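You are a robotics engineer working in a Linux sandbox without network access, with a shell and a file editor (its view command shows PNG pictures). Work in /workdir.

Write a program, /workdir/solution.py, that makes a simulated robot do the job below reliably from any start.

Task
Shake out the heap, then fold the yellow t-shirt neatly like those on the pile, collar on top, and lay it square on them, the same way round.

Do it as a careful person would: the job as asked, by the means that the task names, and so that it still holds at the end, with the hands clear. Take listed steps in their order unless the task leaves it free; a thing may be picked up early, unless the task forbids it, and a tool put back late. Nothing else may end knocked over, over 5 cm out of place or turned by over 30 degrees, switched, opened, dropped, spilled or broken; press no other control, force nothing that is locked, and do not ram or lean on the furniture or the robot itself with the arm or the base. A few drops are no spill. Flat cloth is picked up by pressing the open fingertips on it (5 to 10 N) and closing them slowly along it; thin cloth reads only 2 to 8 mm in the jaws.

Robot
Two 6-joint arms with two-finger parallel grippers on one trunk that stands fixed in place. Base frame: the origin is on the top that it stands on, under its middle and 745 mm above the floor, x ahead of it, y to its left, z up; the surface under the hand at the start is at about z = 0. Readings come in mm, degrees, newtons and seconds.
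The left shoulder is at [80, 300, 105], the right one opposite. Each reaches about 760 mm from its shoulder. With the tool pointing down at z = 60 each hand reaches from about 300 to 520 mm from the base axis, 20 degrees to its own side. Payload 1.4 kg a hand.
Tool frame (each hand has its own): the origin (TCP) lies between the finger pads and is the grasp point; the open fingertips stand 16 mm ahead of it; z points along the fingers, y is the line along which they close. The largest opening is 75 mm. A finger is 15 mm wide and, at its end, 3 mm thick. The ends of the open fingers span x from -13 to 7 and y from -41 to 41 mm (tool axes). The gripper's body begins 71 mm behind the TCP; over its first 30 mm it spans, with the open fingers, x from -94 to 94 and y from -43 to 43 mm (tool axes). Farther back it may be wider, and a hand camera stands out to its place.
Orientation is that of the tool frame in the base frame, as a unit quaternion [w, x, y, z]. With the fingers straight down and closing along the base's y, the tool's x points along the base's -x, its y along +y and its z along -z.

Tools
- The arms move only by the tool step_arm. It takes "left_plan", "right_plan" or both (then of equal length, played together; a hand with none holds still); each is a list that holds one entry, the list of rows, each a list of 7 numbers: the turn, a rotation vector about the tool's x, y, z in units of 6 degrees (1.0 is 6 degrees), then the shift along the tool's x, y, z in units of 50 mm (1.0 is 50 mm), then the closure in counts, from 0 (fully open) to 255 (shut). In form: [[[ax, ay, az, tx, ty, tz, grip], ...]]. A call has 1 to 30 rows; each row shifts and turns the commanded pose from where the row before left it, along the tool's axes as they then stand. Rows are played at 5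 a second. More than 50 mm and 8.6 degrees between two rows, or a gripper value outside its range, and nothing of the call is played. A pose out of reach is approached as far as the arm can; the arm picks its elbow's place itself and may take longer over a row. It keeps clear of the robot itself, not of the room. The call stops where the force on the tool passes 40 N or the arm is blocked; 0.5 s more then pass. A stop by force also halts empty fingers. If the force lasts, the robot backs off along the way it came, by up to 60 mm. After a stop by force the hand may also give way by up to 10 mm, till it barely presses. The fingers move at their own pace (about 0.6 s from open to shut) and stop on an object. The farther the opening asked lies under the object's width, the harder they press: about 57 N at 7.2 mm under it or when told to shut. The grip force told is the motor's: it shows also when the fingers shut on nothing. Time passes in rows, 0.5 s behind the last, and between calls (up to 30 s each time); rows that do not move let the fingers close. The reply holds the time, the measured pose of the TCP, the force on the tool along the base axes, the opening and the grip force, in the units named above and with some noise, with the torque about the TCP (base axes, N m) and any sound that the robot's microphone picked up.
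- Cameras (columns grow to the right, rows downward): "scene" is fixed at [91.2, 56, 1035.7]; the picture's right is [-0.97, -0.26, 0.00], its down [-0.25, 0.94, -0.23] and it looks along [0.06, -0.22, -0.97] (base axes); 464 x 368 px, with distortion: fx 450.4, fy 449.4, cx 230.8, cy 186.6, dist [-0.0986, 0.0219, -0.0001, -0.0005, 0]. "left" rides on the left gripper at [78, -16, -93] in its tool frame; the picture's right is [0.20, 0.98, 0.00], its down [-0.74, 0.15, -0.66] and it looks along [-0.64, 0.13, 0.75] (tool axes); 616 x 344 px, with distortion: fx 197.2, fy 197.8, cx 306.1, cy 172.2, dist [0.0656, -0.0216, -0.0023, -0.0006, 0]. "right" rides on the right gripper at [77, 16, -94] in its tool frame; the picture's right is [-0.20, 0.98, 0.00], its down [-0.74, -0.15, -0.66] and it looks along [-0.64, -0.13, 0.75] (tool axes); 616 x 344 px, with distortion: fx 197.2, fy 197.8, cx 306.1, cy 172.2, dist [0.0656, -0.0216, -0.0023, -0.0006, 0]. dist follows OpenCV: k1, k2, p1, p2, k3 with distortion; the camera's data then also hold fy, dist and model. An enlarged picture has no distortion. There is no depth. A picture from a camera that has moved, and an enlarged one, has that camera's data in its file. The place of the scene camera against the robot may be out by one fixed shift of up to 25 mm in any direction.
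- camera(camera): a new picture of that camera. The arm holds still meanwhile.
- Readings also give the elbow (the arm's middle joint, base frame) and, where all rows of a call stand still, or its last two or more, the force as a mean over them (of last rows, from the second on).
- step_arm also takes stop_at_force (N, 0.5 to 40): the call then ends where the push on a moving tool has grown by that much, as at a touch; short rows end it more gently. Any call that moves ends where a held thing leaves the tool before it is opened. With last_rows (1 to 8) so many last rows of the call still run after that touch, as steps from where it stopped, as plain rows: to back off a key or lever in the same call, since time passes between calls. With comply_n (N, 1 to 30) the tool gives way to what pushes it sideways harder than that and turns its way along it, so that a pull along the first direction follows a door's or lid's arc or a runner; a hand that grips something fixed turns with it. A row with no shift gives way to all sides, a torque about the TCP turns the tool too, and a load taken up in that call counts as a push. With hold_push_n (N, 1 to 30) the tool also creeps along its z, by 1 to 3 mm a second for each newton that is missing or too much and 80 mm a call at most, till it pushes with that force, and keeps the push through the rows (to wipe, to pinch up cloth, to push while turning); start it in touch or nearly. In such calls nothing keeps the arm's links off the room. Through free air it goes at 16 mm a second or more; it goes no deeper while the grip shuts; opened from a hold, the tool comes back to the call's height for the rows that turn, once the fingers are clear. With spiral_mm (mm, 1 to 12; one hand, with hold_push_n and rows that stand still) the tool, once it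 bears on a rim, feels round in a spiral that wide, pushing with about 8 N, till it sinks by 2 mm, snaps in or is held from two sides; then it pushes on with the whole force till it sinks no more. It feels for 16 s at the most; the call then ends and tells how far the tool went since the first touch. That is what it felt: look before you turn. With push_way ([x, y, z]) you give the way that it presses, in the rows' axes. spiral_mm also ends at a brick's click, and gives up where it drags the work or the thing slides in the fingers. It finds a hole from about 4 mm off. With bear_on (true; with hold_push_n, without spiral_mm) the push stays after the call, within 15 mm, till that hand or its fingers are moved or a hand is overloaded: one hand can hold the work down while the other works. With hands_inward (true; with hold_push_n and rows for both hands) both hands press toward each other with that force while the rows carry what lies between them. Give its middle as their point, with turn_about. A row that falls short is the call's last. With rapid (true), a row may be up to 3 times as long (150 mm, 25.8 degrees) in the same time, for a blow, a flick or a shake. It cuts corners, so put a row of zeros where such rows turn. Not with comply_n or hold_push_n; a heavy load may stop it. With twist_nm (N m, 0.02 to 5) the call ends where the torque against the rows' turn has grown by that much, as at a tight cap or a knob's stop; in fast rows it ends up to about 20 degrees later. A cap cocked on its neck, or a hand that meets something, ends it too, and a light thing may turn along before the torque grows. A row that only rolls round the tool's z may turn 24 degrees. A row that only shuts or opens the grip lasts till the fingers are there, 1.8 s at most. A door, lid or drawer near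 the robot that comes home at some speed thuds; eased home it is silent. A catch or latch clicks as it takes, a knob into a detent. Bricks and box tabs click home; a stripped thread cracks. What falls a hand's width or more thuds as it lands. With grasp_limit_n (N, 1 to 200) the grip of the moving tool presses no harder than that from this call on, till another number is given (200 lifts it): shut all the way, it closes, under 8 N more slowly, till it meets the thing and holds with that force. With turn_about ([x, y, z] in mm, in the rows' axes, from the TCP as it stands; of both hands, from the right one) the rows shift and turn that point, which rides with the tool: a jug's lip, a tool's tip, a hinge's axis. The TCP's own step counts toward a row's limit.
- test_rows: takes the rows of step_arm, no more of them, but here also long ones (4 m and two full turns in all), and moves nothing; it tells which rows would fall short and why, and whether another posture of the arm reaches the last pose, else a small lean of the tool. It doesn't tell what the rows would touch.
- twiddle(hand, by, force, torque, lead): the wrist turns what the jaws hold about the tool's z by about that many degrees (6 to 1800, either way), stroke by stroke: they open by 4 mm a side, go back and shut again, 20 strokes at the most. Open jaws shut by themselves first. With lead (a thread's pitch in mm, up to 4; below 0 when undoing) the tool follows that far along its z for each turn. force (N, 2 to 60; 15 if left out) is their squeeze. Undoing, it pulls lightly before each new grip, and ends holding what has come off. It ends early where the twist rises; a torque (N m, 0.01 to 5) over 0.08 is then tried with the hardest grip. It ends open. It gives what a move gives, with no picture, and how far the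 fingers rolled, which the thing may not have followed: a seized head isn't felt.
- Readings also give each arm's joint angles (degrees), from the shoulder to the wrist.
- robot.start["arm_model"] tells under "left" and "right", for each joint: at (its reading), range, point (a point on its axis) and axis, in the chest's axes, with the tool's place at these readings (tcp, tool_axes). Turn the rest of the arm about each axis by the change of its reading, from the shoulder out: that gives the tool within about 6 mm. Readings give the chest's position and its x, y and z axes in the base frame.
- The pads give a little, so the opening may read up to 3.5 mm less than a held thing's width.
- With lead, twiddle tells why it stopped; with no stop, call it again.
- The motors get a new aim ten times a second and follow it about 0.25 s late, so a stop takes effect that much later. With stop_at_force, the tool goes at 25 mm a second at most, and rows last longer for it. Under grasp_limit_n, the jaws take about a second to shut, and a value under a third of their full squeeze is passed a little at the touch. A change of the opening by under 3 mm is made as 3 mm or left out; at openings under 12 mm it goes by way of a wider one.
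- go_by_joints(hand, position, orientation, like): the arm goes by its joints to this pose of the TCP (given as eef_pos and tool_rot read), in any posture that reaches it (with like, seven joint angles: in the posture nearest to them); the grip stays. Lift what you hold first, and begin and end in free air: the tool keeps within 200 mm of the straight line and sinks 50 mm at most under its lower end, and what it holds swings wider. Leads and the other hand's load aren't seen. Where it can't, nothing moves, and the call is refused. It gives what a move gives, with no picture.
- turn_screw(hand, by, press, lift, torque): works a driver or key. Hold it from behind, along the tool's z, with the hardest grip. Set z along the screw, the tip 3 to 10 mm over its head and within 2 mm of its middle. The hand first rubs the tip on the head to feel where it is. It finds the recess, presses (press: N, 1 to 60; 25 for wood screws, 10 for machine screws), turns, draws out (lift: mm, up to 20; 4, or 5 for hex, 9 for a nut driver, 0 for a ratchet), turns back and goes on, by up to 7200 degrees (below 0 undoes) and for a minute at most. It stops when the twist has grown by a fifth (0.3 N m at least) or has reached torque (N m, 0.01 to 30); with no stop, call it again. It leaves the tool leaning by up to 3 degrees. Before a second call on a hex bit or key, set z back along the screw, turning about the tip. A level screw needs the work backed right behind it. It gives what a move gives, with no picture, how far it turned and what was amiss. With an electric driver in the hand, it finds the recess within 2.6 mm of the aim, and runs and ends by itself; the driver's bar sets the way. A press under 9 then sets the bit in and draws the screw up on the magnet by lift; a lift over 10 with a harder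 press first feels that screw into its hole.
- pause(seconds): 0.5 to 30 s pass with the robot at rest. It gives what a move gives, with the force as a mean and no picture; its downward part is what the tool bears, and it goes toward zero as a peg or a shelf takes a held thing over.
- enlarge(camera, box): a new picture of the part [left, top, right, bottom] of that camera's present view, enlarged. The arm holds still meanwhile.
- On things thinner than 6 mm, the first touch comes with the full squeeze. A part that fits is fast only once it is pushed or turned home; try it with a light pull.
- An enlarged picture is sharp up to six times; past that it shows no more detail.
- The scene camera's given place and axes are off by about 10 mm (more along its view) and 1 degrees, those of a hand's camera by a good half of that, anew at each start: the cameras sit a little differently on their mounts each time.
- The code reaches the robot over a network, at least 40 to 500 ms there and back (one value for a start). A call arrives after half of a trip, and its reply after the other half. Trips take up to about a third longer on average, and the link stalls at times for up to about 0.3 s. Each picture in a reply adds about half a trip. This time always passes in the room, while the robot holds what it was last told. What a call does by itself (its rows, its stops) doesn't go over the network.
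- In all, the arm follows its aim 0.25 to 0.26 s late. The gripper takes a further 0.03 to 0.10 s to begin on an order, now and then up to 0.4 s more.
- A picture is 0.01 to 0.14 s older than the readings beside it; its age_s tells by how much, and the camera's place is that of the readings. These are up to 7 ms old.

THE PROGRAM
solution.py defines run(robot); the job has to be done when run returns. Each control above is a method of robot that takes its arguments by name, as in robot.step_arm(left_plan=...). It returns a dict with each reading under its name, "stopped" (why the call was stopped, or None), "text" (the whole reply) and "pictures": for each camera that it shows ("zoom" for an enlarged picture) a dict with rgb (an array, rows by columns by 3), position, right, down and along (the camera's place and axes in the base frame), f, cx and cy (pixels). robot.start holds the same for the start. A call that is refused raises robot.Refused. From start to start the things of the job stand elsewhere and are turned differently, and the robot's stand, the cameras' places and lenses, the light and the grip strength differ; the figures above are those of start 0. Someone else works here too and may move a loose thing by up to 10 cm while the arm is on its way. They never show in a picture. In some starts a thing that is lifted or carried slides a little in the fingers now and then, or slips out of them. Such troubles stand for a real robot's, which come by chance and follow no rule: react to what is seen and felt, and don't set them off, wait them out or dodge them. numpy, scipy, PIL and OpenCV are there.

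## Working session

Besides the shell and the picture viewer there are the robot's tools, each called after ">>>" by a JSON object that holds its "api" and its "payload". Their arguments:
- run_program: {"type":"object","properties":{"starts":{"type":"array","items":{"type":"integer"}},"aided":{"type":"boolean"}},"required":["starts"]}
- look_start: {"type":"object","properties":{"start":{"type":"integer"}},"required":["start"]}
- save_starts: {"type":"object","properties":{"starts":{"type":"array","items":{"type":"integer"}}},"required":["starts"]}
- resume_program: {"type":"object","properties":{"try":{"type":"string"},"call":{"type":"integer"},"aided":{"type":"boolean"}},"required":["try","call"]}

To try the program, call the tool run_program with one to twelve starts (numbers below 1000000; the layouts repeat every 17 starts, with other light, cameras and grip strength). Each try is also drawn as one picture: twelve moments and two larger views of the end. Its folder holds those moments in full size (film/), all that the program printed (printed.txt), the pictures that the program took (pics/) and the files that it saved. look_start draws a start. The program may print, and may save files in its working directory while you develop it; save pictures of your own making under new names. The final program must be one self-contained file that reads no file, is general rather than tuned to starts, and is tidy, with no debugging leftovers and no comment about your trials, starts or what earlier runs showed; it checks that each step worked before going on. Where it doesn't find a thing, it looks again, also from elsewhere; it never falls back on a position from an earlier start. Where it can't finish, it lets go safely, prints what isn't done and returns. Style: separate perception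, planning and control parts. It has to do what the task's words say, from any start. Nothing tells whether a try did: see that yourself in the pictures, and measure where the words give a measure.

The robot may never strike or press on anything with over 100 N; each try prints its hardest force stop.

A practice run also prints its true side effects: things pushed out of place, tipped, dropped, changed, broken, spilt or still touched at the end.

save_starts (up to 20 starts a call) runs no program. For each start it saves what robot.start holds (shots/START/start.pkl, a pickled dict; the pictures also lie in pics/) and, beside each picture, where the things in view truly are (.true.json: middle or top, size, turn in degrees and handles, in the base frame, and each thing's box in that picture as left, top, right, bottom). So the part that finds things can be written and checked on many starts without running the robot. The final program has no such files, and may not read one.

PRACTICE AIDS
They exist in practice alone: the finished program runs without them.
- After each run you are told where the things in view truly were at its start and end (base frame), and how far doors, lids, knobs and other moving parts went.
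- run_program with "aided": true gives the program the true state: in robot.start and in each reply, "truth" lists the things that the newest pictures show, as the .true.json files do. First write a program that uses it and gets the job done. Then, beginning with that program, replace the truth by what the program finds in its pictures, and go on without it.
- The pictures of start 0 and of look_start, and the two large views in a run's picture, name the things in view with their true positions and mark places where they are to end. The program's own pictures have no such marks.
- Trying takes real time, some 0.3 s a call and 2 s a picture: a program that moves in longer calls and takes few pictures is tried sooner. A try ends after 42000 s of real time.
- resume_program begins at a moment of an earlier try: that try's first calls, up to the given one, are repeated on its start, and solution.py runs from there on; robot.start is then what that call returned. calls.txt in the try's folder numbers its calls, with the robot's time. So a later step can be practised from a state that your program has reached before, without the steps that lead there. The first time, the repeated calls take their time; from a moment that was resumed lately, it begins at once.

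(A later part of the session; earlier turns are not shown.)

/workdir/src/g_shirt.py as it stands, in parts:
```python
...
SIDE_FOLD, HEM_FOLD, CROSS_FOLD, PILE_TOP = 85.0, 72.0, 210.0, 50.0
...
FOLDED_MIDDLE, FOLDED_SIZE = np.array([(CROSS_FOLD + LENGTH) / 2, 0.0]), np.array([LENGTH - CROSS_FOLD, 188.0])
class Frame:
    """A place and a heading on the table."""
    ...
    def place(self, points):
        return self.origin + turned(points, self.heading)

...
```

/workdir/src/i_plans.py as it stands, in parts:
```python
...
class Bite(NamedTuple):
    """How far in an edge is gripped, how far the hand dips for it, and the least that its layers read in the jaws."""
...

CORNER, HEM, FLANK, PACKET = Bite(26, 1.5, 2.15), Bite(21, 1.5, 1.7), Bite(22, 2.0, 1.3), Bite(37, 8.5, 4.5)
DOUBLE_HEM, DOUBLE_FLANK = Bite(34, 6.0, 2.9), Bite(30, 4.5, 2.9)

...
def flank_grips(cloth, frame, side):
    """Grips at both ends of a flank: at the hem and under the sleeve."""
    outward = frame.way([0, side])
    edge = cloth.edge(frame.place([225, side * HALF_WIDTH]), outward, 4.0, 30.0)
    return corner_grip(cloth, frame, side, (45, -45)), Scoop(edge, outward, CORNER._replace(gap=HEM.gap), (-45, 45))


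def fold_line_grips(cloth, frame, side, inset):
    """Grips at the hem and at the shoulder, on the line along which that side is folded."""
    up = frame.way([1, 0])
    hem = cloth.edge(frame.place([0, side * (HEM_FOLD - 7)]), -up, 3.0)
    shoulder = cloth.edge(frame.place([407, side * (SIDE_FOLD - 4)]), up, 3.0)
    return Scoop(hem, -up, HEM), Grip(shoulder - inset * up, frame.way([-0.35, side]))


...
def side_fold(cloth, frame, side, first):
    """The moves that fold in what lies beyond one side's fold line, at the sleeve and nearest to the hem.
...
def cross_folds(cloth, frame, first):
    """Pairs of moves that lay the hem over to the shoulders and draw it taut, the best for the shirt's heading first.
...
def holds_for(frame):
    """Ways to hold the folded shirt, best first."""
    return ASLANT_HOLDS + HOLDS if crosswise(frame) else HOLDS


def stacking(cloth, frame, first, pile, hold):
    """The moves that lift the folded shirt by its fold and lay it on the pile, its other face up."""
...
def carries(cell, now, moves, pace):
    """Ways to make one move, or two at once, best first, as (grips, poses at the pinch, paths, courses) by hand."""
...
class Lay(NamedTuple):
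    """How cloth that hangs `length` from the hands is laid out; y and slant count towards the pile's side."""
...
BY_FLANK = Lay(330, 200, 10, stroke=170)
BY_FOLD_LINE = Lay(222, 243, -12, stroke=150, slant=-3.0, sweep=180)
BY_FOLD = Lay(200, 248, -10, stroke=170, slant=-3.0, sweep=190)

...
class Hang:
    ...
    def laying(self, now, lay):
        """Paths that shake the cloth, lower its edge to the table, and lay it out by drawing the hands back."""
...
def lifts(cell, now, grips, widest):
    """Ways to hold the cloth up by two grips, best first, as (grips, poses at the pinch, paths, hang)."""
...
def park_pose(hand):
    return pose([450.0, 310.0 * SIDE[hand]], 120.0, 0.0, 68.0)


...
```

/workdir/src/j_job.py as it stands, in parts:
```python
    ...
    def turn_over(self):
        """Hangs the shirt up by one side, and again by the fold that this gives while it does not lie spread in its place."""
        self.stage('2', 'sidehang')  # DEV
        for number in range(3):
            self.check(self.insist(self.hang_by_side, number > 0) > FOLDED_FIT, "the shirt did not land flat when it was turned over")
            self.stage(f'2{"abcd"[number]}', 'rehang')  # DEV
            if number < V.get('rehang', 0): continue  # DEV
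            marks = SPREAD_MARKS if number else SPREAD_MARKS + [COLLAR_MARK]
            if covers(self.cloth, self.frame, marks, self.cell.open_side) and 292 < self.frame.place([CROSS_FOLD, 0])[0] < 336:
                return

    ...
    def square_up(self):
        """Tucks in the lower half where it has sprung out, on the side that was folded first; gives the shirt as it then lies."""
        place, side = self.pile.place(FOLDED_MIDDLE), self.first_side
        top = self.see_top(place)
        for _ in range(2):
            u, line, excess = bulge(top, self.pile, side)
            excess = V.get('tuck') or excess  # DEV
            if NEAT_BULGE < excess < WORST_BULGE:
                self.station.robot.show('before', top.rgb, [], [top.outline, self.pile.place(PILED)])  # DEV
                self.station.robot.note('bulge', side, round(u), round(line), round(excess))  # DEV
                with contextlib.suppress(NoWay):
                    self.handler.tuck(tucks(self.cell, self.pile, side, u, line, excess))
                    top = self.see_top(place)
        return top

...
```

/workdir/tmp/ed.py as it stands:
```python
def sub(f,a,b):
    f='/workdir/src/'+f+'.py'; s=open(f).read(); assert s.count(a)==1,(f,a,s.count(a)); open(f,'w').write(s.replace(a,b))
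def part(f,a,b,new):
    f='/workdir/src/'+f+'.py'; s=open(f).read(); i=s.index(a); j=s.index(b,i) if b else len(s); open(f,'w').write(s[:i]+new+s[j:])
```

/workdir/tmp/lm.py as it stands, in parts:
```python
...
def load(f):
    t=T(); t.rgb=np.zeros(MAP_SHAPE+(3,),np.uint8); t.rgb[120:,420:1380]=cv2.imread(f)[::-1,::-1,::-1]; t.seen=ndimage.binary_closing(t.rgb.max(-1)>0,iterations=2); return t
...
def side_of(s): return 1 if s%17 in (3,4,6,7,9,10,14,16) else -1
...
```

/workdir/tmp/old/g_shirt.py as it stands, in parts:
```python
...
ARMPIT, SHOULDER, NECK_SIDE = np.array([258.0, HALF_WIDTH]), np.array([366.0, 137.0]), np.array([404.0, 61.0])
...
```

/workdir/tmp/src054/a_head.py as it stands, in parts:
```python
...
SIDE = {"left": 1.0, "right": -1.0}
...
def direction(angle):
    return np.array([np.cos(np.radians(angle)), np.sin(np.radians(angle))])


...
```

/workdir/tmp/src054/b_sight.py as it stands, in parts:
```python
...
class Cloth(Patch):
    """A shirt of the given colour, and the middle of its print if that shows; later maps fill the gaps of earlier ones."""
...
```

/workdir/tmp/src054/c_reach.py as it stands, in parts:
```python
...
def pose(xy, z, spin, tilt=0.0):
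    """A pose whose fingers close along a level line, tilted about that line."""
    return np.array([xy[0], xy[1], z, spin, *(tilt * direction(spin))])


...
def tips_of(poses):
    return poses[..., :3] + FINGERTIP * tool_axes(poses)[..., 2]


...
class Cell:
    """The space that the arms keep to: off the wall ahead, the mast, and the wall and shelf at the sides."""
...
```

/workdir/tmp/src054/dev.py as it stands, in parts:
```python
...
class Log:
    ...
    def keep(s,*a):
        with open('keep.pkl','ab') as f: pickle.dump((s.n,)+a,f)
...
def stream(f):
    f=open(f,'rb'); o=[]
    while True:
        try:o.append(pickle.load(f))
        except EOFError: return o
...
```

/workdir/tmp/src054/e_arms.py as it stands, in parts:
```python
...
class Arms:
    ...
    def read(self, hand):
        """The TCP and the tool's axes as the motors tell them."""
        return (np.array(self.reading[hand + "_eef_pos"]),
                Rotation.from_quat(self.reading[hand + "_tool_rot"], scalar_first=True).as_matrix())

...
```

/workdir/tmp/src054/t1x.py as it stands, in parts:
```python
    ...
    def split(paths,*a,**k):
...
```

```bash
cd /workdir; cat src/h_moves.py; cat tmp/t19.py; cat tmp/t20.py
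```

```text
from f_station import *
# =============================================================================
# Control: handling the cloth and the pile
# =============================================================================

PILE_PRESS, TABLE_PRESS, STUCK, SKIM = 25.0, 7.0, 14.0, 2.5


def stiffness(hand, point):
    """How many newtons the fingertips press for each mm that they are aimed below the table."""
    return np.interp(np.linalg.norm(point[:2] - foot(hand)), [170, 260, 350, 450, 560], [4.5, 2.8, 2.4, 1.8, 1.0])


class Handler:
    """Pinches cloth, and hangs, lays and carries it; slides the pile."""

    def __init__(self, station):
        self.station, self.arms, self.cell = station, station.arms, station.cell
        self.alarmed = False

    def press(self, poses, force, opening=None):
        """Sets the fingertips down at these poses, pressing with about that force."""
        arms, stiff = self.arms, {hand: stiffness(hand, p) for hand, p in poses.items()}
        paths = {hand: np.vstack([arms.now[hand], (arms.now[hand] + p) / 2, p + np.c_[[14, 5, 2 - force / stiff[hand]]] * UP])
                 for hand, p in poses.items()}
        for _ in range(4):
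            with contextlib.suppress(Bumped):
                arms.play(paths, opening)
            amiss = {hand: force - arms.force(hand)[2] for hand in poses}
            paths = {hand: arms.now[hand] - np.c_[[0, min(0.8 * lack / stiff[hand], 6)]] * UP
                     for hand, lack in amiss.items() if not -5 < lack < 3.5}
            if not paths:
                return

    def hover(self, poses, opening, height=135.0):
        """Brings the hands over these poses."""
        self.arms.follow(approach(self.cell, self.arms.now, poses, height), opening)

    def lag(self, hand, grip):
        """How far the fingertips trail their aim in the direction of the grip's sweep, as a shift that would make up for it."""
        aim = self.arms.now[hand]
        inward = -grip.sense(aim[3]) * direction(aim[3] + 90)
        return (tips_of(aim) - tips_of(self.arms.measured(hand)))[:2] @ inward, np.r_[inward, np.zeros(4)]

    def shut(self, grips, paths, opening):
        """Shuts the fingers along the paths; where the sweeping one sticks to the table, it is eased until it slides."""
        arms, scoops = self.arms, [hand for hand in paths if grips[hand].sweep]
        paths = {hand: path - path[0] + arms.now[hand] for hand, path in paths.items()}
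        before = {hand: self.lag(hand, grips[hand])[0] for hand in scoops}
        arms.play({hand: path[:3] for hand, path in paths.items()}, {hand: opening[hand] * CLOSING[1:3, 0] for hand in paths})
        for _ in range(3):
            easing = {}
            for hand in scoops:
                lag, inward = self.lag(hand, grips[hand])
                short = lag - before[hand] - (arms.now[hand] - paths[hand][2]) @ inward
                self.station.robot.note('mid', hand, round(before[hand], 1), round(lag, 1), 'short', round(short, 1), arms.force(hand), arms.gap(hand))  # DEV
                if short > STUCK:
                    rise = 0.35 * max(arms.force(hand)[2], 6) / stiffness(hand, arms.now[hand])
                    easing[hand] = arms.now[hand] + np.c_[[0, 0.7, 1]] * rise * UP + np.c_[[0, 0, 0.4]] * short * inward
            if not easing:
                break
            arms.play(easing)
        fade = np.linspace(1, [0, 0, 0.5, 0, 0, 0], len(CLOSING) - 2)
        arms.play({hand: path[2:] + fade * (arms.now[hand] - path[2]) for hand, path in paths.items()},
                  {hand: opening[hand] * CLOSING[3:, 0] for hand in paths})

    def pinch(self, grips, closed):
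        """Closes the fingers along the table; a hand that gets too few layers tries once more, farther in."""
        arms, hands = self.arms, list(grips)
        paths = {hand: grip.closing(closed[hand]) for hand, grip in grips.items()}
        opening = {hand: grip.width(closed[hand]) for hand, grip in grips.items()}
        middle = np.mean([grip.point for grip in grips.values()], 0)
        for force in (11.0, 13.0):
            landing = {hand: paths[hand][0] for hand in hands}
            if force > 11:
                arms.grip({hand: max(arms.gap(hand), 12.0) for hand in hands})
                self.station.rise(hands, 25.0)
                self.hover(landing, opening, 0.0)
            self.press(landing, force)
            with contextlib.suppress(Bumped):
                self.shut(grips, {hand: paths[hand] for hand in hands}, opening)
            for hand in hands:
                grip, lag = grips[hand], self.lag(hand, grips[hand])[0]
                self.station.robot.note('pinched', hand, type(grip).__name__, round(grip.opening), 'lag', round(lag, 1), 'gap', arms.gap(hand), tips_of(arms.measured(hand)) - np.r_[grip.point, 0])  # DEV
                inward = 4 * unit(middle - grip.point) - 5 * grip.outward
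                more_dip = np.clip((12 - lag) / 4, -2.5, 2.5) * (grip.dip > 0)
                paths[hand] = grip.closing(closed[hand] + np.r_[inward, np.zeros(4)], more_dip)
                opening[hand] += 12.0
            hands = [hand for hand in hands if not arms.holds(hand) or arms.gap(hand) < grips[hand].gap]
            if not hands:
                return
        if any(not arms.holds(hand) or arms.gap(hand) < 0.6 * grips[hand].gap for hand in hands):
            with contextlib.suppress(Slipped):
                self.station.rise(grips, 14.0)
            self.let_go({hand: grip.outward for hand, grip in grips.items()}, gently=True)
            raise Missed("the fingers did not catch the cloth")

    def take(self, ways, cloth):
        """Makes the pinch of the first of these ways that the hands can get to, and gives that way."""
        for way in ways:
            grips, closed = way[:2]
            try:
                self.hover({hand: grip.closing(closed[hand])[0] for hand, grip in grips.items()},
                           {hand: grip.width(closed[hand]) for hand, grip in grips.items()})
            except NoWay:
                continue
            self.alarmed = not self.alarmed and cloth.has_left(self.station.scene())
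            if self.alarmed:
                raise Missed("the shirt has been moved")
            self.station.robot.note('take', closed, {h: p[-1] for h, p in way[2].items()})  # DEV
            self.pinch(grips, closed)
            self.station.robot.probe('pinched', closed)  # DEV
            return way
        raise NoWay("the hands cannot get to the cloth")

    def let_go(self, ways, gently=False):
        """Opens the fingers so that only the one on the given side moves, strokes the cloth down that way, and lifts them.

        Done `gently`, the stroke is shorter and climbs, so that it does not push what lies underneath.
        """
        arms = self.arms
        slipped = [arms.gap(hand) for hand in ways]  # DEV
        self.station.robot.probe('held', ways, True)  # DEV
        openings, opened, paths = releasing(self.cell, arms.now, ways, gently)
        widths = {hand: max(opening, 30) + arms.gap(hand) for hand, opening in openings.items()}
        with contextlib.suppress(Bumped):
            arms.play(opened, {hand: width * np.array([0.45, 0.77, 1.0]) for hand, width in widths.items()})
            self.station.robot.note('opened', list(openings.values()), slipped)  # DEV
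            self.station.robot.probe('opened', ways)  # DEV
            if paths:
                return arms.play(paths)
        arms.grip(widths)
        self.station.rise(ways)

    def put_down(self):
        """Lowers what the hands may still hold, and lets go of it."""
        arms = self.arms
        hands = list(filter(arms.holds, SIDE))
        if not hands:
            return
        if max(arms.now[hand][2] for hand in hands) > 150:
            with contextlib.suppress(NoWay):
                self.station.park([hand for hand in SIDE if hand not in hands])
            with contextlib.suppress(NoWay, Slipped):
                arms.play(draping(self.cell, arms.now, hands))
        with contextlib.suppress(Slipped):
            self.station.rise(hands, min(PILE_TOP + 50 - min(arms.now[hand][2] for hand in hands), -1.0))
        arms.grip({hand: 40.0 for hand in hands})
        self.station.rise(hands)

    def carry(self, options, cloth, pace=45.0, gently=False):
        """Makes the first set of simultaneous moves that can be made; if the cloth slips, it is taken back to where it lay."""
        grips, _, paths, courses = self.take((way for moves in options for way in carries(self.cell, self.arms.now, moves, pace)), cloth)
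        better = {hand: corrected(path, grips[hand], courses[hand], tips_of(self.arms.measured(hand))[:2]) for hand, path in paths.items()}
        for share in (1.0, 0.5):
            blend = {hand: path + share * (better[hand] - path) for hand, path in paths.items()}
            if self.cell.worst_strain(self.arms.now, blend) < 1.2:
                self.station.robot.note('corrected', share, {h: (better[h] - p)[-1, :2] for h, p in paths.items()})  # DEV
                paths = blend
                break
        try:
            if self.station.robot.stage == '5' and V.get('peek'):  # DEV
                z = next(iter(paths.values()))[:, 2]; high = np.flatnonzero(z > z.max() - 14); at = 0  # DEV
                for k, cut in enumerate((high[0], high[-1], np.flatnonzero(z > 150)[-1])):  # DEV
                    if cut > at: self.arms.play({h: p[at:cut + 1] for h, p in paths.items()}); at = cut  # DEV
                    self.station.robot.probe(f'way{k}', paths, True)  # DEV
                paths = {h: p[at:] for h, p in paths.items()}  # DEV
            self.arms.play(paths)
        except (Slipped, Bumped) as trouble:
            with contextlib.suppress(Slipped, Bumped):
                self.arms.play(self.arms.way_back)
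            self.let_go({hand: grip.outward for hand, grip in grips.items()}, gently=True)
            raise Missed(trouble)
        self.let_go({hand: unit(course[-1, :2] - course[-2, :2]) for hand, course in courses.items()}, gently)

    def slack_span(self):
        """A little less than the distance between the hands' fingertips."""
        left, right = (tips_of(self.arms.measured(hand)) for hand in SIDE)
        return np.linalg.norm(left - right) - 12

    def stretch(self, hang, widest):
        """Draws the raised hands apart until the cloth is taut."""
        hang.span = widest
        with contextlib.suppress(NoWay):
            self.arms.move(sequence(hang.aloft(*hang.top)), pace=10, stop_at_force=7)
        hang.span = self.slack_span()

    def shake_out(self, pairs, cloth, lay):
        """Holds the cloth up by the first pair of grips that can be made, shakes it and lays it out."""
        ways = (way for grips in pairs for way in lifts(self.cell, self.arms.now, grips, lay.widest))
        _, _, paths, hang = self.take(ways, cloth)
        try:
            try:
                self.arms.play(paths)
            except Bumped:
                self.station.robot.note('Bumped aloft', self.arms.now)  # DEV
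                hang.span = self.slack_span()
            if lay.widest:
                self.stretch(hang, lay.widest)
            self.station.robot.note('span', hang.span)  # DEV
            self.arms.play(hang.laying(self.arms.now, lay))
        except Setback as trouble:
            self.put_down()
            raise Slipped(trouble)
        self.let_go({hand: direction(lay.stroke * side) for hand, side in SIDE.items()})

    def drag(self, hand, path):
        """Presses the open fingers on the pile and takes it along the path, making up for the arm's give; tells where it got to."""
        arms, path = self.arms, path + 8 * UP
        self.hover({hand: path[0]}, {hand: OPEN}, 190.0)
        with contextlib.suppress(Bumped):
            arms.play({hand: np.linspace(arms.now[hand], path[0], 4)})
            self.station.robot.note('over pile', tips_of(arms.measured(hand)), arms.force(hand))  # DEV
            arms.play({hand: np.tile(path[0], (8, 1))}, hold_push_n=PILE_PRESS / 2)
            self.station.robot.note('on pile', tips_of(arms.measured(hand)), arms.force(hand))  # DEV
            arms.play({hand: np.vstack([np.tile(path[0], (7, 1)), path])}, hold_push_n=PILE_PRESS)
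            for _ in range(2):
                lag = path[-1, :2] - arms.measured(hand)[:2]
                if np.linalg.norm(lag) > 10:
                    self.push_by(hand, lag)
            self.push_by(hand, arms.measured(hand)[:2] - arms.now[hand][:2])
        reached = tips_of(arms.measured(hand))[:2]
        self.station.rise([hand], 65.0)
        arms.settle(hand)
        return reached

    def push_by(self, hand, shift):
        shares = np.linspace(0, 1, 2 + int(np.linalg.norm(shift) / 15))[:, None]
        self.arms.play({hand: self.arms.now[hand] + shares * np.r_[shift, np.zeros(4)]}, hold_push_n=PILE_PRESS)

    def skim(self, hand, path):
        """Takes fingertips that press on the table along the path just above it: higher where they rub, else ever lower."""
        arms = self.arms
        touch = tips_of(arms.measured(hand))[2]
        level, lowest = min(touch, 2.0) + SKIM, min(touch, -2.0) + SKIM
        rise = level + 1 - tips_of(arms.now[hand])[2]
        marks = [0, *range(6, len(path) - 2, 3), len(path) - 1]
        for first, last in zip(marks, marks[1:]):
            part = path[first:last + 1] - path[first] + arms.now[hand]
            arms.play({hand: part + np.minimum(np.arange(len(part)), 1)[:, None] * rise * UP})
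            height, rub = tips_of(arms.measured(hand))[2], arms.force(hand)[2]
            self.station.robot.note('part', round(level, 1), tips_of(arms.measured(hand)), arms.force(hand))  # DEV
            if rub > TABLE_PRESS:
                level = np.clip(height + 1, level, touch + 2 * SKIM)
            elif rub < 2:
                level = max(min(level, height) - 0.7, lowest)
            rise = np.clip(0.8 * (level - height), -3, 3) + 0.15 * (rub - 2) * (rub > TABLE_PRESS)

    def push(self, options):
        """Makes the first of these pushes that a hand can get to, and takes it back before it rises; gives the frame reached."""
        arms = self.arms
        for hand, path, way, end in itertools.islice(options, 8):
            try:
                self.hover({hand: path[0] + 70 * UP}, {hand: SHUT}, 190.0)
            except NoWay:
                continue
            self.press({hand: path[0]}, TABLE_PRESS)
            self.station.robot.note('down', tips_of(arms.measured(hand)), arms.force(hand))  # DEV
            with contextlib.suppress(Bumped):
                self.skim(hand, path)
            self.station.robot.note('pushed', tips_of(arms.measured(hand)), tips_of(path[-1]), arms.measured(hand)[3:], path[-1, 3:], arms.force(hand))  # DEV
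            self.station.robot.probe('pushed', [hand])  # DEV
            arms.play({hand: arms.now[hand] + np.c_[[0, 15, 35, 45]] * np.r_[-way, 0.4, 0, 0, 0]})
            self.station.rise([hand], 100.0)
            arms.settle(hand)
            return end
        raise NoWay("no way to push the pile")

    def tuck(self, options):
        """Makes the first of these strokes that a hand can get to, at its true height, and takes it back before it rises."""
        arms = self.arms
        for hand, path in options:
            try:
                self.hover({hand: path[0]}, {hand: TUCK_OPENING}, 190.0)
            except NoWay:
                continue
            with contextlib.suppress(Bumped):
                arms.play({hand: np.linspace(arms.now[hand], path[0], 5)})
                path = path + np.clip((path[0] - arms.measured(hand))[2], -6, 10) * UP
                arms.play({hand: np.vstack([path, path[-1]])})
                self.station.robot.note('tucked', hand, self.cell.pile.local(tips_of(arms.measured(hand))[:2]), tips_of(arms.measured(hand))[2], path[-1, 3:], arms.force(hand))  # DEV
                arms.play({hand: np.linspace(path[-1], path[0] + 14 * UP, 6)})
            return self.station.rise([hand], 100.0)
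        raise NoWay("no hand can get at the shirt's flank")
# replan T1 and the sleeve hang for the L starts of dev runs
from lm import *
from i_plans import *
import re
nums=lambda l:[float(x) for x in re.findall(r'-?\d+\.?\d*',l)]
fr=lambda l:(lambda v:Frame(np.array(v[:2]),v[2]))(nums(l))
for run in sys.argv[1].split(','):
  for d in sorted(glob.glob(f'/workdir/runs/{run}_start*')):
    s=int(d.split('start')[-1])
    if side_of(s)!=1: continue
    fs=sorted(glob.glob(d+'/map_*.png')); T=open(d+'/log.txt').read().split('\n')
    last=lambda n:[f for f in fs if f.endswith(n+'.png')][-1]; line=lambda n:[l for l in T if l.startswith('# '+n)][-1]
    v=nums(line('pile [')); P=Frame(np.array(v[:2]),v[2],FOLDED_MIDDLE); H=fr(line('located half')); cloth=Cloth([load(last('half'))])
    C=Cell(); C.open_side=1; C.offsets=[k for k in stream(d+'/keep.pkl') if 'state' in k[:2]][-1][-2]; C.pile=P
    now={'left':pose([300,480],170,40,20),'right':park_pose('right')}
    for hold in holds_for(H):
        w=next(carries(C,now,stacking(cloth,H,-1,P,hold),45.),None)
        if w: break
    t=np.array([w[1]['left'],w[1]['right'],w[2]['left'][-1],w[2]['right'][-1]])
    sl=wrap(t[:2,3]-H.heading-90,180); lean=np.array([t[k,4:]@direction(t[k,3]) for k in range(4)]); cant=np.array([t[k,4:]@direction(t[k,3]+90) for k in range(4)])
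    C.pile=None; c0=Cloth([load(last('hem'))]); F0=fr(line('located hem')); now={h:park_pose(h) for h in SIDE}
    k=next((k for k,g in enumerate(tip_grips(c0,F0,True)) if next(lifts(C,now,g,490),None)),None)
    print(run,s,round(P.heading),tuple(hold),'sl',sl.round(),'ln',lean[:2].round(),'end',wrap(t[2:,3]-P.heading-90,180).round(),lean[2:].round(),cant[2:].round(),'| sleeves',k,[F0.local(g.point).round() for g in tip_grips(c0,F0,True)[k].values()],flush=True)
from lm import *
from i_plans import *
import re
nums=lambda l:[float(x) for x in re.findall(r'-?\d+\.?\d*',l)]
fr=lambda l:(lambda v:Frame(np.array(v[:2]),v[2]))(nums(l))
def case(name):
    d='/workdir/runs/'+name.replace('_','_start')
    fs=sorted(glob.glob(d+'/map_*.png')); T=open(d+'/log.txt').read().split('\n')
    last=lambda n:[f for f in fs if f.endswith(n+'.png')][-1]; line=lambda n:[l for l in T if l.startswith('# '+n)][-1]
    v=nums(line('pile [')); P=Frame(np.array(v[:2]),v[2],FOLDED_MIDDLE); H=fr(line('located half')); cloth=Cloth([load(last('half'))])
    C=Cell(); C.open_side=1; C.offsets=[k for k in stream(d+'/keep.pkl') if 'state' in k[:2]][-1][-2]; C.pile=P
    return C,cloth,H,P,np.array(nums(line('take'))).reshape(4,6)
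now={'left':pose([300,480],170,40,20),'right':park_pose('right')}
def show(w):
    L,R=w[2]['left'],w[2]['right']; a,b=tips_of(L),tips_of(R)
    for k in range(0,len(L),2):
        h=bearing((b-a)[k,:2]); o=f'{k:2d} z{a[k,2]:4.0f} h{h:4.0f} '
        for p in (L[k],R[k]):
            A=Rotation.from_euler('z',-h,degrees=True).as_matrix()@tool_axes(p)
            # in-plane tilt (about the closing line), twist (closing line off the cloth's normal), cant
            o+=f'| tilt {np.degrees(np.arcsin(A[0,2])):4.0f} twist {np.degrees(np.arcsin(-A[0,1])):4.0f} cant {np.degrees(np.arctan2(A[1,2],-A[2,2])):4.0f} '
        print(o)
if __name__=='__main__':
  for name,holds in (('052_262',(HOLDS[0],ASLANT_HOLDS[0])),('052_269',(HOLDS[1],ASLANT_HOLDS[0])),('053_275',ASLANT_HOLDS[:1]),('053_278',ASLANT_HOLDS[:1])):
    C,cloth,H,P,t=case(name)
    for hold in holds:
        w=next(carries(C,now,stacking(cloth,H,-1,P,hold),45.),None); print(name,hold,[tips_of(p).round() for p in w[1].values()]); show(w)
```

```bash
cd /workdir/tmp; cat > t21.py <<'EOF'
# which x the side hang reaches, for several asked x
from lm import *
from i_plans import *
import re
nums=lambda l:[float(x) for x in re.findall(r'-?\d+\.?\d*',l)]
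fr=lambda l:(lambda v:Frame(np.array(v[:2]),v[2]))(nums(l))
for run in sys.argv[1].split(','):
  for d in sorted(glob.glob(f'/workdir/runs/{run}_start*')):
    s=int(d.split('start')[-1])
    if side_of(s)!=1: continue
    fs=sorted(glob.glob(d+'/map_*.png')); T=open(d+'/log.txt').read().split('\n')
    last=lambda n:[f for f in fs if f.endswith(n+'.png')][-1]; line=lambda n:[l for l in T if l.startswith('# '+n)][-1]
    C=Cell(); C.open_side=1; C.offsets=[k for k in stream(d+'/keep.pkl') if 'state' in k[:2]][-1][-2]
    c0=Cloth([load(last('hem'))]); F0=fr(line('located hem')); now={h:park_pose(h) for h in SIDE}
    pairs=[dict(zip(('left','right'),fold_line_grips(c0,F0,1,i))) for i in (15,24,35,50)]
    g,closed,paths,hang=next(w for p in pairs for w in lifts(C,now,p,0.))
    top={h:p[-1] for h,p in paths.items()}
    out=[]
    for x in (243,238,233):
        P=hang.laying(top,BY_FOLD_LINE._replace(x=x)); out.append(np.mean([tips_of(p[-1])[:2] for p in P.values()],0).round())
    mids=[round(fr(l).place([CROSS_FOLD,0])[0]) for l in T if l.startswith('# located sidehang') or l.startswith('# located rehang')]
    print(run,s,round(hang.span),out,mids,flush=True)
EOF
(python t21.py 052 & python t21.py 053 & python t21.py 046 & wait) 2>&1 | sort
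```

```text
046 247 390 [array([245., -12.]), array([240., -12.]), array([235., -12.])] [318, 301]
046 248 397 [array([245., -12.]), array([240., -12.]), array([235., -12.])] [309, 304, 318]
046 252 391 [array([245., -12.]), array([240., -12.]), array([235., -12.])] [300]
046 254 387 [array([245., -12.]), array([240., -12.]), array([235., -12.])] [308, 311]
046 258 383 [array([245., -12.]), array([240., -12.]), array([235., -12.])] [314, 311, 316]
052 259 391 [array([245., -12.]), array([240., -12.]), array([235., -12.])] [300]
052 261 382 [array([245., -12.]), array([240., -12.]), array([235., -12.])] [298, 309, 315, 324]
052 262 382 [array([245., -12.]), array([240., -12.]), array([235., -12.])] [307, 307, 316, 306]
052 264 391 [array([245., -12.]), array([240., -12.]), array([235., -12.])] [312]
052 265 389 [array([245., -12.]), array([240., -12.]), array([235., -12.])] [308, 305]
052 269 388 [array([245., -12.]), array([240., -12.]), array([235., -12.])] [309]
053 271 394 [array([245., -12.]), array([240., -12.]), array([235., -12.])] [294]
053 275 399 [array([245., -12.]), array([240., -12.]), array([235., -12.])] [306]
053 276 385 [array([245., -12.]), array([240., -12.]), array([235., -12.])] [303, 306]
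053 278 383 [array([245., -12.]), array([240., -12.]), array([235., -12.])] [309]
053 279 393 [array([245., -12.]), array([240., -12.]), array([235., -12.])] [307]
053 282 385 [array([245., -12.]), array([240., -12.]), array([235., -12.])] [313]
```

```bash
cd /workdir/tmp; cat > e66.py <<'EOF'
from ed import *
sub('i_plans','Lay(222, 243, -12','Lay(222, 238, -12')
sub('i_plans','Lay(200, 248, -10','Lay(200, 242, -10')
sub('j_job','and 292 < self.frame','and 287 < self.frame')
sub('j_job','''where it has sprung out, on the side that was folded first; gives''','''where the flap that was folded last has sprung out; gives''')
sub('i_plans','''CORNER, HEM, FLANK, PACKET = Bite(26, 1.5, 2.15), Bite(21, 1.5, 1.7), Bite(22, 2.0, 1.3), Bite(37, 8.5, 4.5)
DOUBLE_HEM, DOUBLE_FLANK = Bite(34, 6.0, 2.9), Bite(30, 4.5, 2.9)''','''CORNER, ARMPIT, HEM, FLANK = Bite(26, 1.5, 2.15), Bite(26, 1.5, 1.7), Bite(21, 1.5, 1.7), Bite(22, 2.0, 1.3)
DOUBLE_HEM, DOUBLE_FLANK, PACKET = Bite(34, 6.0, 2.9), Bite(30, 4.5, 2.9), Bite(37, 8.5, 4.5)''')
sub('i_plans','CORNER._replace(gap=HEM.gap)','ARMPIT')
EOF
python e66.py; cat > t22.py <<'EOF'
# side fold, cross fold and T1 with the shirt nearer
from lm import *
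from i_plans import *
import re
nums=lambda l:[float(x) for x in re.findall(r'-?\d+\.?\d*',l)]
fr=lambda l:(lambda v:Frame(np.array(v[:2]),v[2]))(nums(l))
name=sys.argv[1]; d='/workdir/runs/'+name.replace('_','_start')
fs=sorted(glob.glob(d+'/map_*.png')); T=open(d+'/log.txt').read().split('\n')
last=lambda n:[f for f in fs if f.endswith(n+'.png')][-1]; line=lambda n:[l for l in T if l.startswith('# '+n)][-1]
C=Cell(); C.open_side=1; C.offsets=[k for k in stream(d+'/keep.pkl') if 'state' in k[:2]][-1][-2]
v=nums(line('pile [')); P=Frame(np.array(v[:2]),v[2],FOLDED_MIDDLE)
x0=fr(line('located sidehang')).place([CROSS_FOLD,0])[0]
for x in (292,287,282):
    dx=int(round(x-x0)); get=lambda n:(Cloth([np.roll(load(last(n)),dx,0)]),(lambda F:Frame(F.origin+[dx,0],F.heading))(fr(line('located '+n+' '))))
    now={h:park_pose(h) for h in SIDE}; C.pile=None
    c,F=get('sidehang'); a=any(carries(C,now,side_fold(c,F,1,-1),40.))
    c,F=get('side'); b=[any(carries(C,now,m,45.)) for m in cross_folds(c,F,-1)]
    c,F=get('half'); C.pile=P; now['left']=pose([300,480],170,40,20)
    for hold in holds_for(F):
        w=next(carries(C,now,stacking(c,F,-1,P,hold),45.),None)
        if w: break
    t=np.array([w[1]['left'],w[1]['right']]) if w else None
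    print(name,x,a,b,w and (tuple(hold),[round(p[4:]@direction(p[3])) for p in t]),flush=True)
EOF
(for n in 053_271 053_275 052_259 052_264; do python t22.py $n & done; wait) 2>&1 | sort
```

```text
                                              ~~~~~~~^^^^^^^^^^^^^^^^^^^^
                                              ~~~~~~~^^^^^^^^^^^^^^^^^^^^
                                              ~~~~~~~^^^^^^^^^^^^^^^^^^^^
                                              ~~~~~~~^^^^^^^^^^^^^^^^^^^^
                 ~~~~~~~~~~~~~~~~~~~~^^^^^^^^^^^^^^^^^^^
                 ~~~~~~~~~~~~~~~~~~~~^^^^^^^^^^^^^^^^^^^
                 ~~~~~~~~~~~~~~~~~~~~^^^^^^^^^^^^^^^^^^^
                 ~~~~~~~~~~~~~~~~~~~~^^^^^^^^^^^^^^^^^^^
        ~~~^^^^^^^^^^^^
        ~~~^^^^^^^^^^^^
        ~~~^^^^^^^^^^^^
        ~~~^^^^^^^^^^^^
    axis = normalize_axis_tuple(axis, a.ndim, allow_duplicate=True)
    axis = normalize_axis_tuple(axis, a.ndim, allow_duplicate=True)
    axis = normalize_axis_tuple(axis, a.ndim, allow_duplicate=True)
    axis = normalize_axis_tuple(axis, a.ndim, allow_duplicate=True)
    axis = tuple(normalize_axis_index(ax, ndim, argname) for ax in axis)
    axis = tuple(normalize_axis_index(ax, ndim, argname) for ax in axis)
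    axis = tuple(normalize_axis_index(ax, ndim, argname) for ax in axis)
    axis = tuple(normalize_axis_index(ax, ndim, argname) for ax in axis)
    axis = tuple(normalize_axis_index(ax, ndim, argname) for ax in axis)
    axis = tuple(normalize_axis_index(ax, ndim, argname) for ax in axis)
    axis = tuple(normalize_axis_index(ax, ndim, argname) for ax in axis)
    axis = tuple(normalize_axis_index(ax, ndim, argname) for ax in axis)
    c,F=get('sidehang'); a=any(carries(C,now,side_fold(c,F,1,-1),40.))
    c,F=get('sidehang'); a=any(carries(C,now,side_fold(c,F,1,-1),40.))
    c,F=get('sidehang'); a=any(carries(C,now,side_fold(c,F,1,-1),40.))
    c,F=get('sidehang'); a=any(carries(C,now,side_fold(c,F,1,-1),40.))
    dx=int(round(x-x0)); get=lambda n:(Cloth([np.roll(load(last(n)),dx,0)]),(lambda F:Frame(F.origin+[dx,0],F.heading))(fr(line('located '+n+' '))))
    dx=int(round(x-x0)); get=lambda n:(Cloth([np.roll(load(last(n)),dx,0)]),(lambda F:Frame(F.origin+[dx,0],F.heading))(fr(line('located '+n+' '))))
    dx=int(round(x-x0)); get=lambda n:(Cloth([np.roll(load(last(n)),dx,0)]),(lambda F:Frame(F.origin+[dx,0],F.heading))(fr(line('located '+n+' '))))
    dx=int(round(x-x0)); get=lambda n:(Cloth([np.roll(load(last(n)),dx,0)]),(lambda F:Frame(F.origin+[dx,0],F.heading))(fr(line('located '+n+' '))))
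  File "/workdir/tmp/t22.py", line 14, in <lambda>
  File "/workdir/tmp/t22.py", line 14, in <lambda>
  File "/workdir/tmp/t22.py", line 14, in <lambda>
  File "/workdir/tmp/t22.py", line 14, in <lambda>
  File "/workdir/tmp/t22.py", line 16, in <module>
  File "/workdir/tmp/t22.py", line 16, in <module>
  File "/workdir/tmp/t22.py", line 16, in <module>
  File "/workdir/tmp/t22.py", line 16, in <module>
Traceback (most recent call last):
Traceback (most recent call last):
Traceback (most recent call last):
Traceback (most recent call last):
numpy.exceptions.AxisError: axis 0 is out of bounds for array of dimension 0
numpy.exceptions.AxisError: axis 0 is out of bounds for array of dimension 0
numpy.exceptions.AxisError: axis 0 is out of bounds for array of dimension 0
numpy.exceptions.AxisError: axis 0 is out of bounds for array of dimension 0
```

```bash
cd /workdir/tmp; cat lm.py; sed -n 1,178p ../src/b_sight.py
```

```text
import sys,glob,time; sys.path.insert(0,'/workdir/src')
from g_shirt import *
from dev import stream
class T(TableMap):
    z=4.0
    def __init__(s): pass
def load(f):
    t=T(); t.rgb=np.zeros(MAP_SHAPE+(3,),np.uint8); t.rgb[120:,420:1380]=cv2.imread(f)[::-1,::-1,::-1]; t.seen=ndimage.binary_closing(t.rgb.max(-1)>0,iterations=2); return t
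def each(pat,names=None):
    for d in sorted(glob.glob('/workdir/runs/'+pat),key=lambda r:(r.split('_')[0],int(r.split('start')[-1].split('_')[0]))):
        try: M=stream(d+'/maps.pkl')
        except FileNotFoundError: continue
        for f,marks,lines,truth in M:
            if names and f[8:-4] not in names: continue
            y=[t for t in truth or [] if 'yellow' in t['name']]
            yield d.split('/')[-1]+' '+f[4:-4],load(d+'/'+f),y[0] if y else None
class Sheet:
    def __init__(s,sc=.5,box=(60,640,-380,380)): s.ims=[]; s.sc=sc; s.box=box
    def add(s,rgb,text='',pts=(),pts2=(),box=None):
        x0,x1,y0,y1=[int(v) for v in (box if box is not None else s.box)]; P=400
        im=np.pad(rgb,((P,P),(P,P),(0,0)))[x0+140+P:x1+140+P,y0+900+P:y1+900+P][::-1,::-1,::-1]
        im=cv2.resize(np.ascontiguousarray(im),None,fx=s.sc,fy=s.sc,interpolation=cv2.INTER_AREA if s.sc<1 else cv2.INTER_CUBIC)
        for q,c,r in ((pts,(0,0,255),1),(pts2,(255,0,0),3)):
            for p in q: cv2.circle(im,(int((y1-p[1]-.5)*s.sc),int((x1-p[0]-.5)*s.sc)),r,c,-1)
        for k,t in enumerate(text.split('\n')): cv2.putText(im,t,(3,14+14*k),0,.45,(0,0,200),1)
        s.ims.append(im)
    def save(s,cols=4,name='a'):
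        h=max(i.shape[0] for i in s.ims); w=max(i.shape[1] for i in s.ims); ims=[np.pad(i,((0,h-i.shape[0]),(0,w-i.shape[1]),(0,0))) for i in s.ims]
        while len(ims)%cols: ims.append(ims[0]*0)
        cv2.imwrite(f'/workdir/tmp/{name}.png',np.vstack([np.hstack(ims[i:i+cols]) for i in range(0,len(ims),cols)]))
import json,pickle
def picture(f):
    p={k:(np.array(v) if isinstance(v,list) else v) for k,v in json.load(open(f[:-4]+'.json')).items()}; p['rgb']=cv2.imread(f)[...,::-1]; return p
def side_of(s): return 1 if s%17 in (3,4,6,7,9,10,14,16) else -1
def synth(points,F,flower=False):
    t=T(); t.rgb=np.full(MAP_SHAPE+(3,),150,np.uint8); t.seen=np.ones(MAP_SHAPE,bool)
    cv2.fillPoly(t.rgb,[(F.place(points)-MAP_ORIGIN)[:,::-1].round().astype(np.int32)],(240,200,50))
    if flower: cv2.circle(t.rgb,tuple(int(v) for v in (F.place(FLOWER)-MAP_ORIGIN)[::-1]),35,(90,110,230),-1)
    return Cloth([t])
np.set_printoptions(precision=1,suppress=True,linewidth=200)
def explain(C,now,paths,every=2):
    from c_reach import joint_angles,tool_axes,linkage,BALL_RADII,JOINT_LIMITS
    n=len(next(iter(paths.values())))
    for k in range(0,n,every):
        o=''; B={}; bad=False
        for h in SIDE:
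            p=paths[h][k] if h in paths else now[h]; a,room=joint_angles(h,p[:3],tool_axes(p)); B[h]=linkage(h,a)[2]; d=np.degrees(a); m=np.minimum(d-JOINT_LIMITS[0],JOINT_LIMITS[1]-d)
            cl=C.clearance(h,B[h]); bad|=min(m.min(),room,cl)<0
            o+=f" {p.round().astype(int).tolist()} j{m.argmin()+1}:{m.min():.0f} rm{room:.0f} cl{cl:.0f} |"
        G=np.linalg.norm(B['left'][:,None]-B['right'],axis=-1)-BALL_RADII[:,None]-BALL_RADII
        if bad or G.min()<23 or k==0 or k>=n-every: print(k,o,round(G.min()),[int(v) for v in np.unravel_index(G.argmin(),G.shape)])
from a_head import *
# =============================================================================
# Perception: cameras and the map of the table
# =============================================================================


class View:
    """A picture with its camera, whose place is corrected by a turn and a shift."""

    def __init__(self, picture, turn=np.eye(3), shift=np.zeros(3)):
        self.rgb = np.ascontiguousarray(picture["rgb"])
        self.position = turn @ picture["position"] + shift
        self.axes = np.array([picture["right"], picture["down"], picture["along"]]) @ turn.T
        self.focal = np.array([picture["f"], picture.get("fy", picture["f"])])
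        self.centre = np.array([picture["cx"], picture["cy"]])
        self.dist = np.array(picture.get("dist", np.zeros(5)), float)
        self.size = np.array(self.rgb.shape[1::-1])
        self.fingertips = None

    def pixels(self, points):
        """Where points show in the picture; those that the camera cannot see lie far outside it."""
        x, y, z = np.moveaxis((np.asarray(points) - self.position) @ self.axes.T, -1, 0)
        x, y = x / np.maximum(z, 1.0), y / np.maximum(z, 1.0)
        k1, k2, p1, p2, k3 = self.dist
        r2 = x * x + y * y
        scale = 1 + r2 * (k1 + r2 * (k2 + r2 * k3))
        bent = np.stack([x * scale + 2 * p1 * x * y + p2 * (r2 + 2 * x * x),
                         y * scale + 2 * p2 * x * y + p1 * (r2 + 2 * y * y)], -1)
        return np.where(((r2 < 3.2) & (z > 1))[..., None], bent * self.focal + self.centre, -1000.0)

    def clear(self, pixels, margin=0.0):
        """Which pixels lie within the picture, and not on the fingers of the hand that took it."""
        within = ((pixels >= margin) & (pixels <= self.size - 1 - margin)).all(-1)
        if self.fingertips is None:
            return within
        aside, below = np.moveaxis(pixels[..., None, :] - self.fingertips, -1, 0)
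        return within & ~((below > -8).any(-1) & (aside * [-1, 1] < 10 + 1.1 * np.maximum(below, 0)).all(-1))

    def shows(self, points, margin=0.0):
        return self.clear(self.pixels(points), margin)

    def rays(self, pixels):
        flat = (np.asarray(pixels, float).reshape(-1, 1, 2) - self.centre) / self.focal
        flat = cv2.undistortPoints(flat, np.eye(3), self.dist).reshape(-1, 2)
        return flat @ self.axes[:2] + self.axes[2]

    def sample(self, points):
        return cv2.remap(self.rgb, self.pixels(points).astype(np.float32), None, cv2.INTER_LINEAR, borderMode=cv2.BORDER_REPLICATE)


def hue_mask(rgb, hues, saturation, value=45):
    h, s, v = np.moveaxis(cv2.cvtColor(rgb.astype(np.float32), cv2.COLOR_RGB2HSV), -1, 0)
    return ((h - hues[0]) % 360 < (hues[1] - hues[0]) % 360) & (s > saturation) & (v > value)


def yellow(rgb):
    """The yellow cloth, whose hue follows the picture's colour cast; wood is redder and paler, and glare washes the cloth out."""
    plain = rgb[hue_mask(rgb, (38, 72), 0.47) & (rgb.max(-1) < 252)]
    hue = np.median(cv2.cvtColor(plain[None].astype(np.float32), cv2.COLOR_RGB2HSV)[0, :, 0]) if len(plain) else 47.0
    cloth = hue_mask(rgb, (hue - 7, 80), 0.27)
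    saturation = np.median(1 - rgb[cloth].min(-1) / rgb[cloth].max(-1)) if cloth.any() else 1.0
    cloth &= hue_mask(rgb, (hue - 1.5, 80), 0.0) | hue_mask(rgb, (0, 80), 0.72 * saturation)
    return cloth | hue_mask(rgb, (max(hue, 50) + 3, 80), saturation - 0.31, 245)


def pink(rgb):
    red, green, blue = np.moveaxis(rgb / np.maximum(rgb.max(-1, keepdims=True), 1).astype(np.float32), -1, 0)
    least = np.interp(rgb.max(-1), [60, 110, 244, 253], [0.6, 0.2, 0.085, 0.025])
    return (red + blue - 2 * green > least) & (blue > green - 0.02)


MAP_ORIGIN, MAP_SHAPE = np.array([-140.0, -900.0]), (840, 1800)


def at_height(points, z):
    return np.insert(np.asarray(points, float), 2, z, axis=-1)


def lookup(image, points):
    """The values of a map of the table at these points."""
    cells = np.clip(np.round(np.asarray(points)[..., :2] - MAP_ORIGIN), 0, np.subtract(MAP_SHAPE, 1)).astype(int)
    return image[cells[..., 0], cells[..., 1]]


def disk(radius):
    return cv2.getStructuringElement(cv2.MORPH_ELLIPSE, (2 * radius + 1, 2 * radius + 1))


def largest_patch(mask):
    labels, count = ndimage.label(mask)
    return labels == np.bincount(labels.ravel())[1:].argmax() + 1 if count else np.zeros(mask.shape, bool)


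def depth_within(mask):
    return cv2.distanceTransform(mask.astype(np.uint8), cv2.DIST_L2, 5)


def without_specks(mask):
    return cv2.morphologyEx(mask.astype(np.uint8), cv2.MORPH_OPEN, disk(2)) > 0


class TableMap:
    """The level z from above, one cell a mm, put together from one camera's views; later views cover earlier ones."""

    def __init__(self, views, z=4.0):
        points = at_height(np.moveaxis(np.indices(MAP_SHAPE), 0, -1) + MAP_ORIGIN, z)
        self.z, self.rgb, self.seen = z, np.zeros(MAP_SHAPE + (3,), np.uint8), np.zeros(MAP_SHAPE, bool)
        for view in views:
            rows, columns = np.nonzero(view.shows(points[::12, ::12], -12))
            if len(rows):
                part = np.s_[12 * rows.min():12 * rows.max() + 12, 12 * columns.min():12 * columns.max() + 12]
                shown = view.shows(points[part], 1)
                self.rgb[part][shown], self.seen[part][shown] = view.sample(points[part])[shown], True

    def masks(self, colour):
        """What is seen, what is cloth of that colour, and what is blue like the flower printed on it."""
        smooth = cv2.GaussianBlur(self.rgb, (0, 0), 1.0)
        fabric = without_specks(colour(smooth))
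        petals = without_specks(hue_mask(smooth, (205, 265), 0.33, 60)) & (depth_within(~fabric) < 45)
        return np.array([self.seen, fabric | petals, without_specks(hue_mask(smooth, (200, 262), 0.2, 60))])


class Patch:
    """The largest patch of a mask on the map: its outline, and how far inside it each cell lies."""

    def __init__(self, mask, seen, name):
        mask = largest_patch(cv2.morphologyEx((mask & seen).astype(np.uint8), cv2.MORPH_CLOSE, disk(2)))
        if mask.sum() < 1500:
            raise Setback(f"the {name} is not in view")
        contour = max(cv2.findContours(mask.astype(np.uint8), cv2.RETR_EXTERNAL, cv2.CHAIN_APPROX_NONE)[0], key=len)
        self.mask = cv2.fillPoly(np.zeros(MAP_SHAPE, np.uint8), [contour], 1) > 0
        self.seen = depth_within(seen) > 4
        self.outline = contour[:, 0, ::-1] + MAP_ORIGIN
        self.area = float(self.mask.sum())
        self.centre = np.argwhere(self.mask).mean(0) + MAP_ORIGIN
        self.inside = depth_within(self.mask) - depth_within(~self.mask)

    def tips(self, radius):
        """Corners of the outline as (point, outward direction, share of their surroundings that is covered)."""
        around = np.argwhere(disk(radius))[::3] - radius
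        covered = lookup(self.mask, self.outline[:, None] + around)
        share = ndimage.gaussian_filter1d(covered.mean(1), 2, mode="wrap")
        hidden = ndimage.maximum_filter1d(~lookup(self.seen, self.outline), radius, mode="wrap")
        sharpest = np.flatnonzero((share == ndimage.minimum_filter1d(share, 45, mode="wrap")) & (share < 0.44) & ~hidden)
        return [(self.outline[k], -unit(around[covered[k]].mean(0)), share[k]) for k in sorted(sharpest, key=share.item)]

    def edge(self, point, outward, breadth=6.0, reach=60.0):
        """Where the outline lies farthest out near a point; the point itself if that is out of view."""
        along, across = turned(self.outline - point, -bearing(outward)).T
        near = np.flatnonzero((abs(along) < reach) & (abs(across) < breadth))
        if not len(near):
            return point
        found = self.outline[near[along[near] > along[near].max() - 3]].mean(0)
        return found if lookup(self.seen, found) else point


class Cloth(Patch):
    """A shirt of the given colour, and the middle of its print if that shows; later maps fill the gaps of earlier ones."""

    def __init__(self, maps, colour=yellow):
        masks = maps[0].masks(colour)
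        self.z, self.rgb = maps[0].z, maps[0].rgb.copy()
        for more in maps[1:]:
            gaps = (depth_within(masks[0]) < 4) & more.seen
            self.rgb[gaps] = more.rgb[gaps]
            masks = np.where(gaps, more.masks(colour), masks)
        seen, fabric, blue = masks
        super().__init__(fabric, seen, colour.__name__ + " shirt")
        petals = np.argwhere(largest_patch(blue & self.mask))
        self.flower = petals.mean(0) + MAP_ORIGIN if len(petals) > 1500 else None

    def has_left(self, view):
        """Whether a newer view shows the yellow shirt reaching well beyond this outline."""
        table = TableMap([view], self.z)
        fabric, brightness = table.masks(yellow)[1], table.rgb.max(-1)
        fabric &= brightness > 0.5 * np.median(brightness[fabric | (self.inside > 15)])
        shirt = ndimage.binary_propagation(self.inside > 15, mask=fabric)
        return (shirt & (self.inside < -12) & self.seen).sum() > 1500
```

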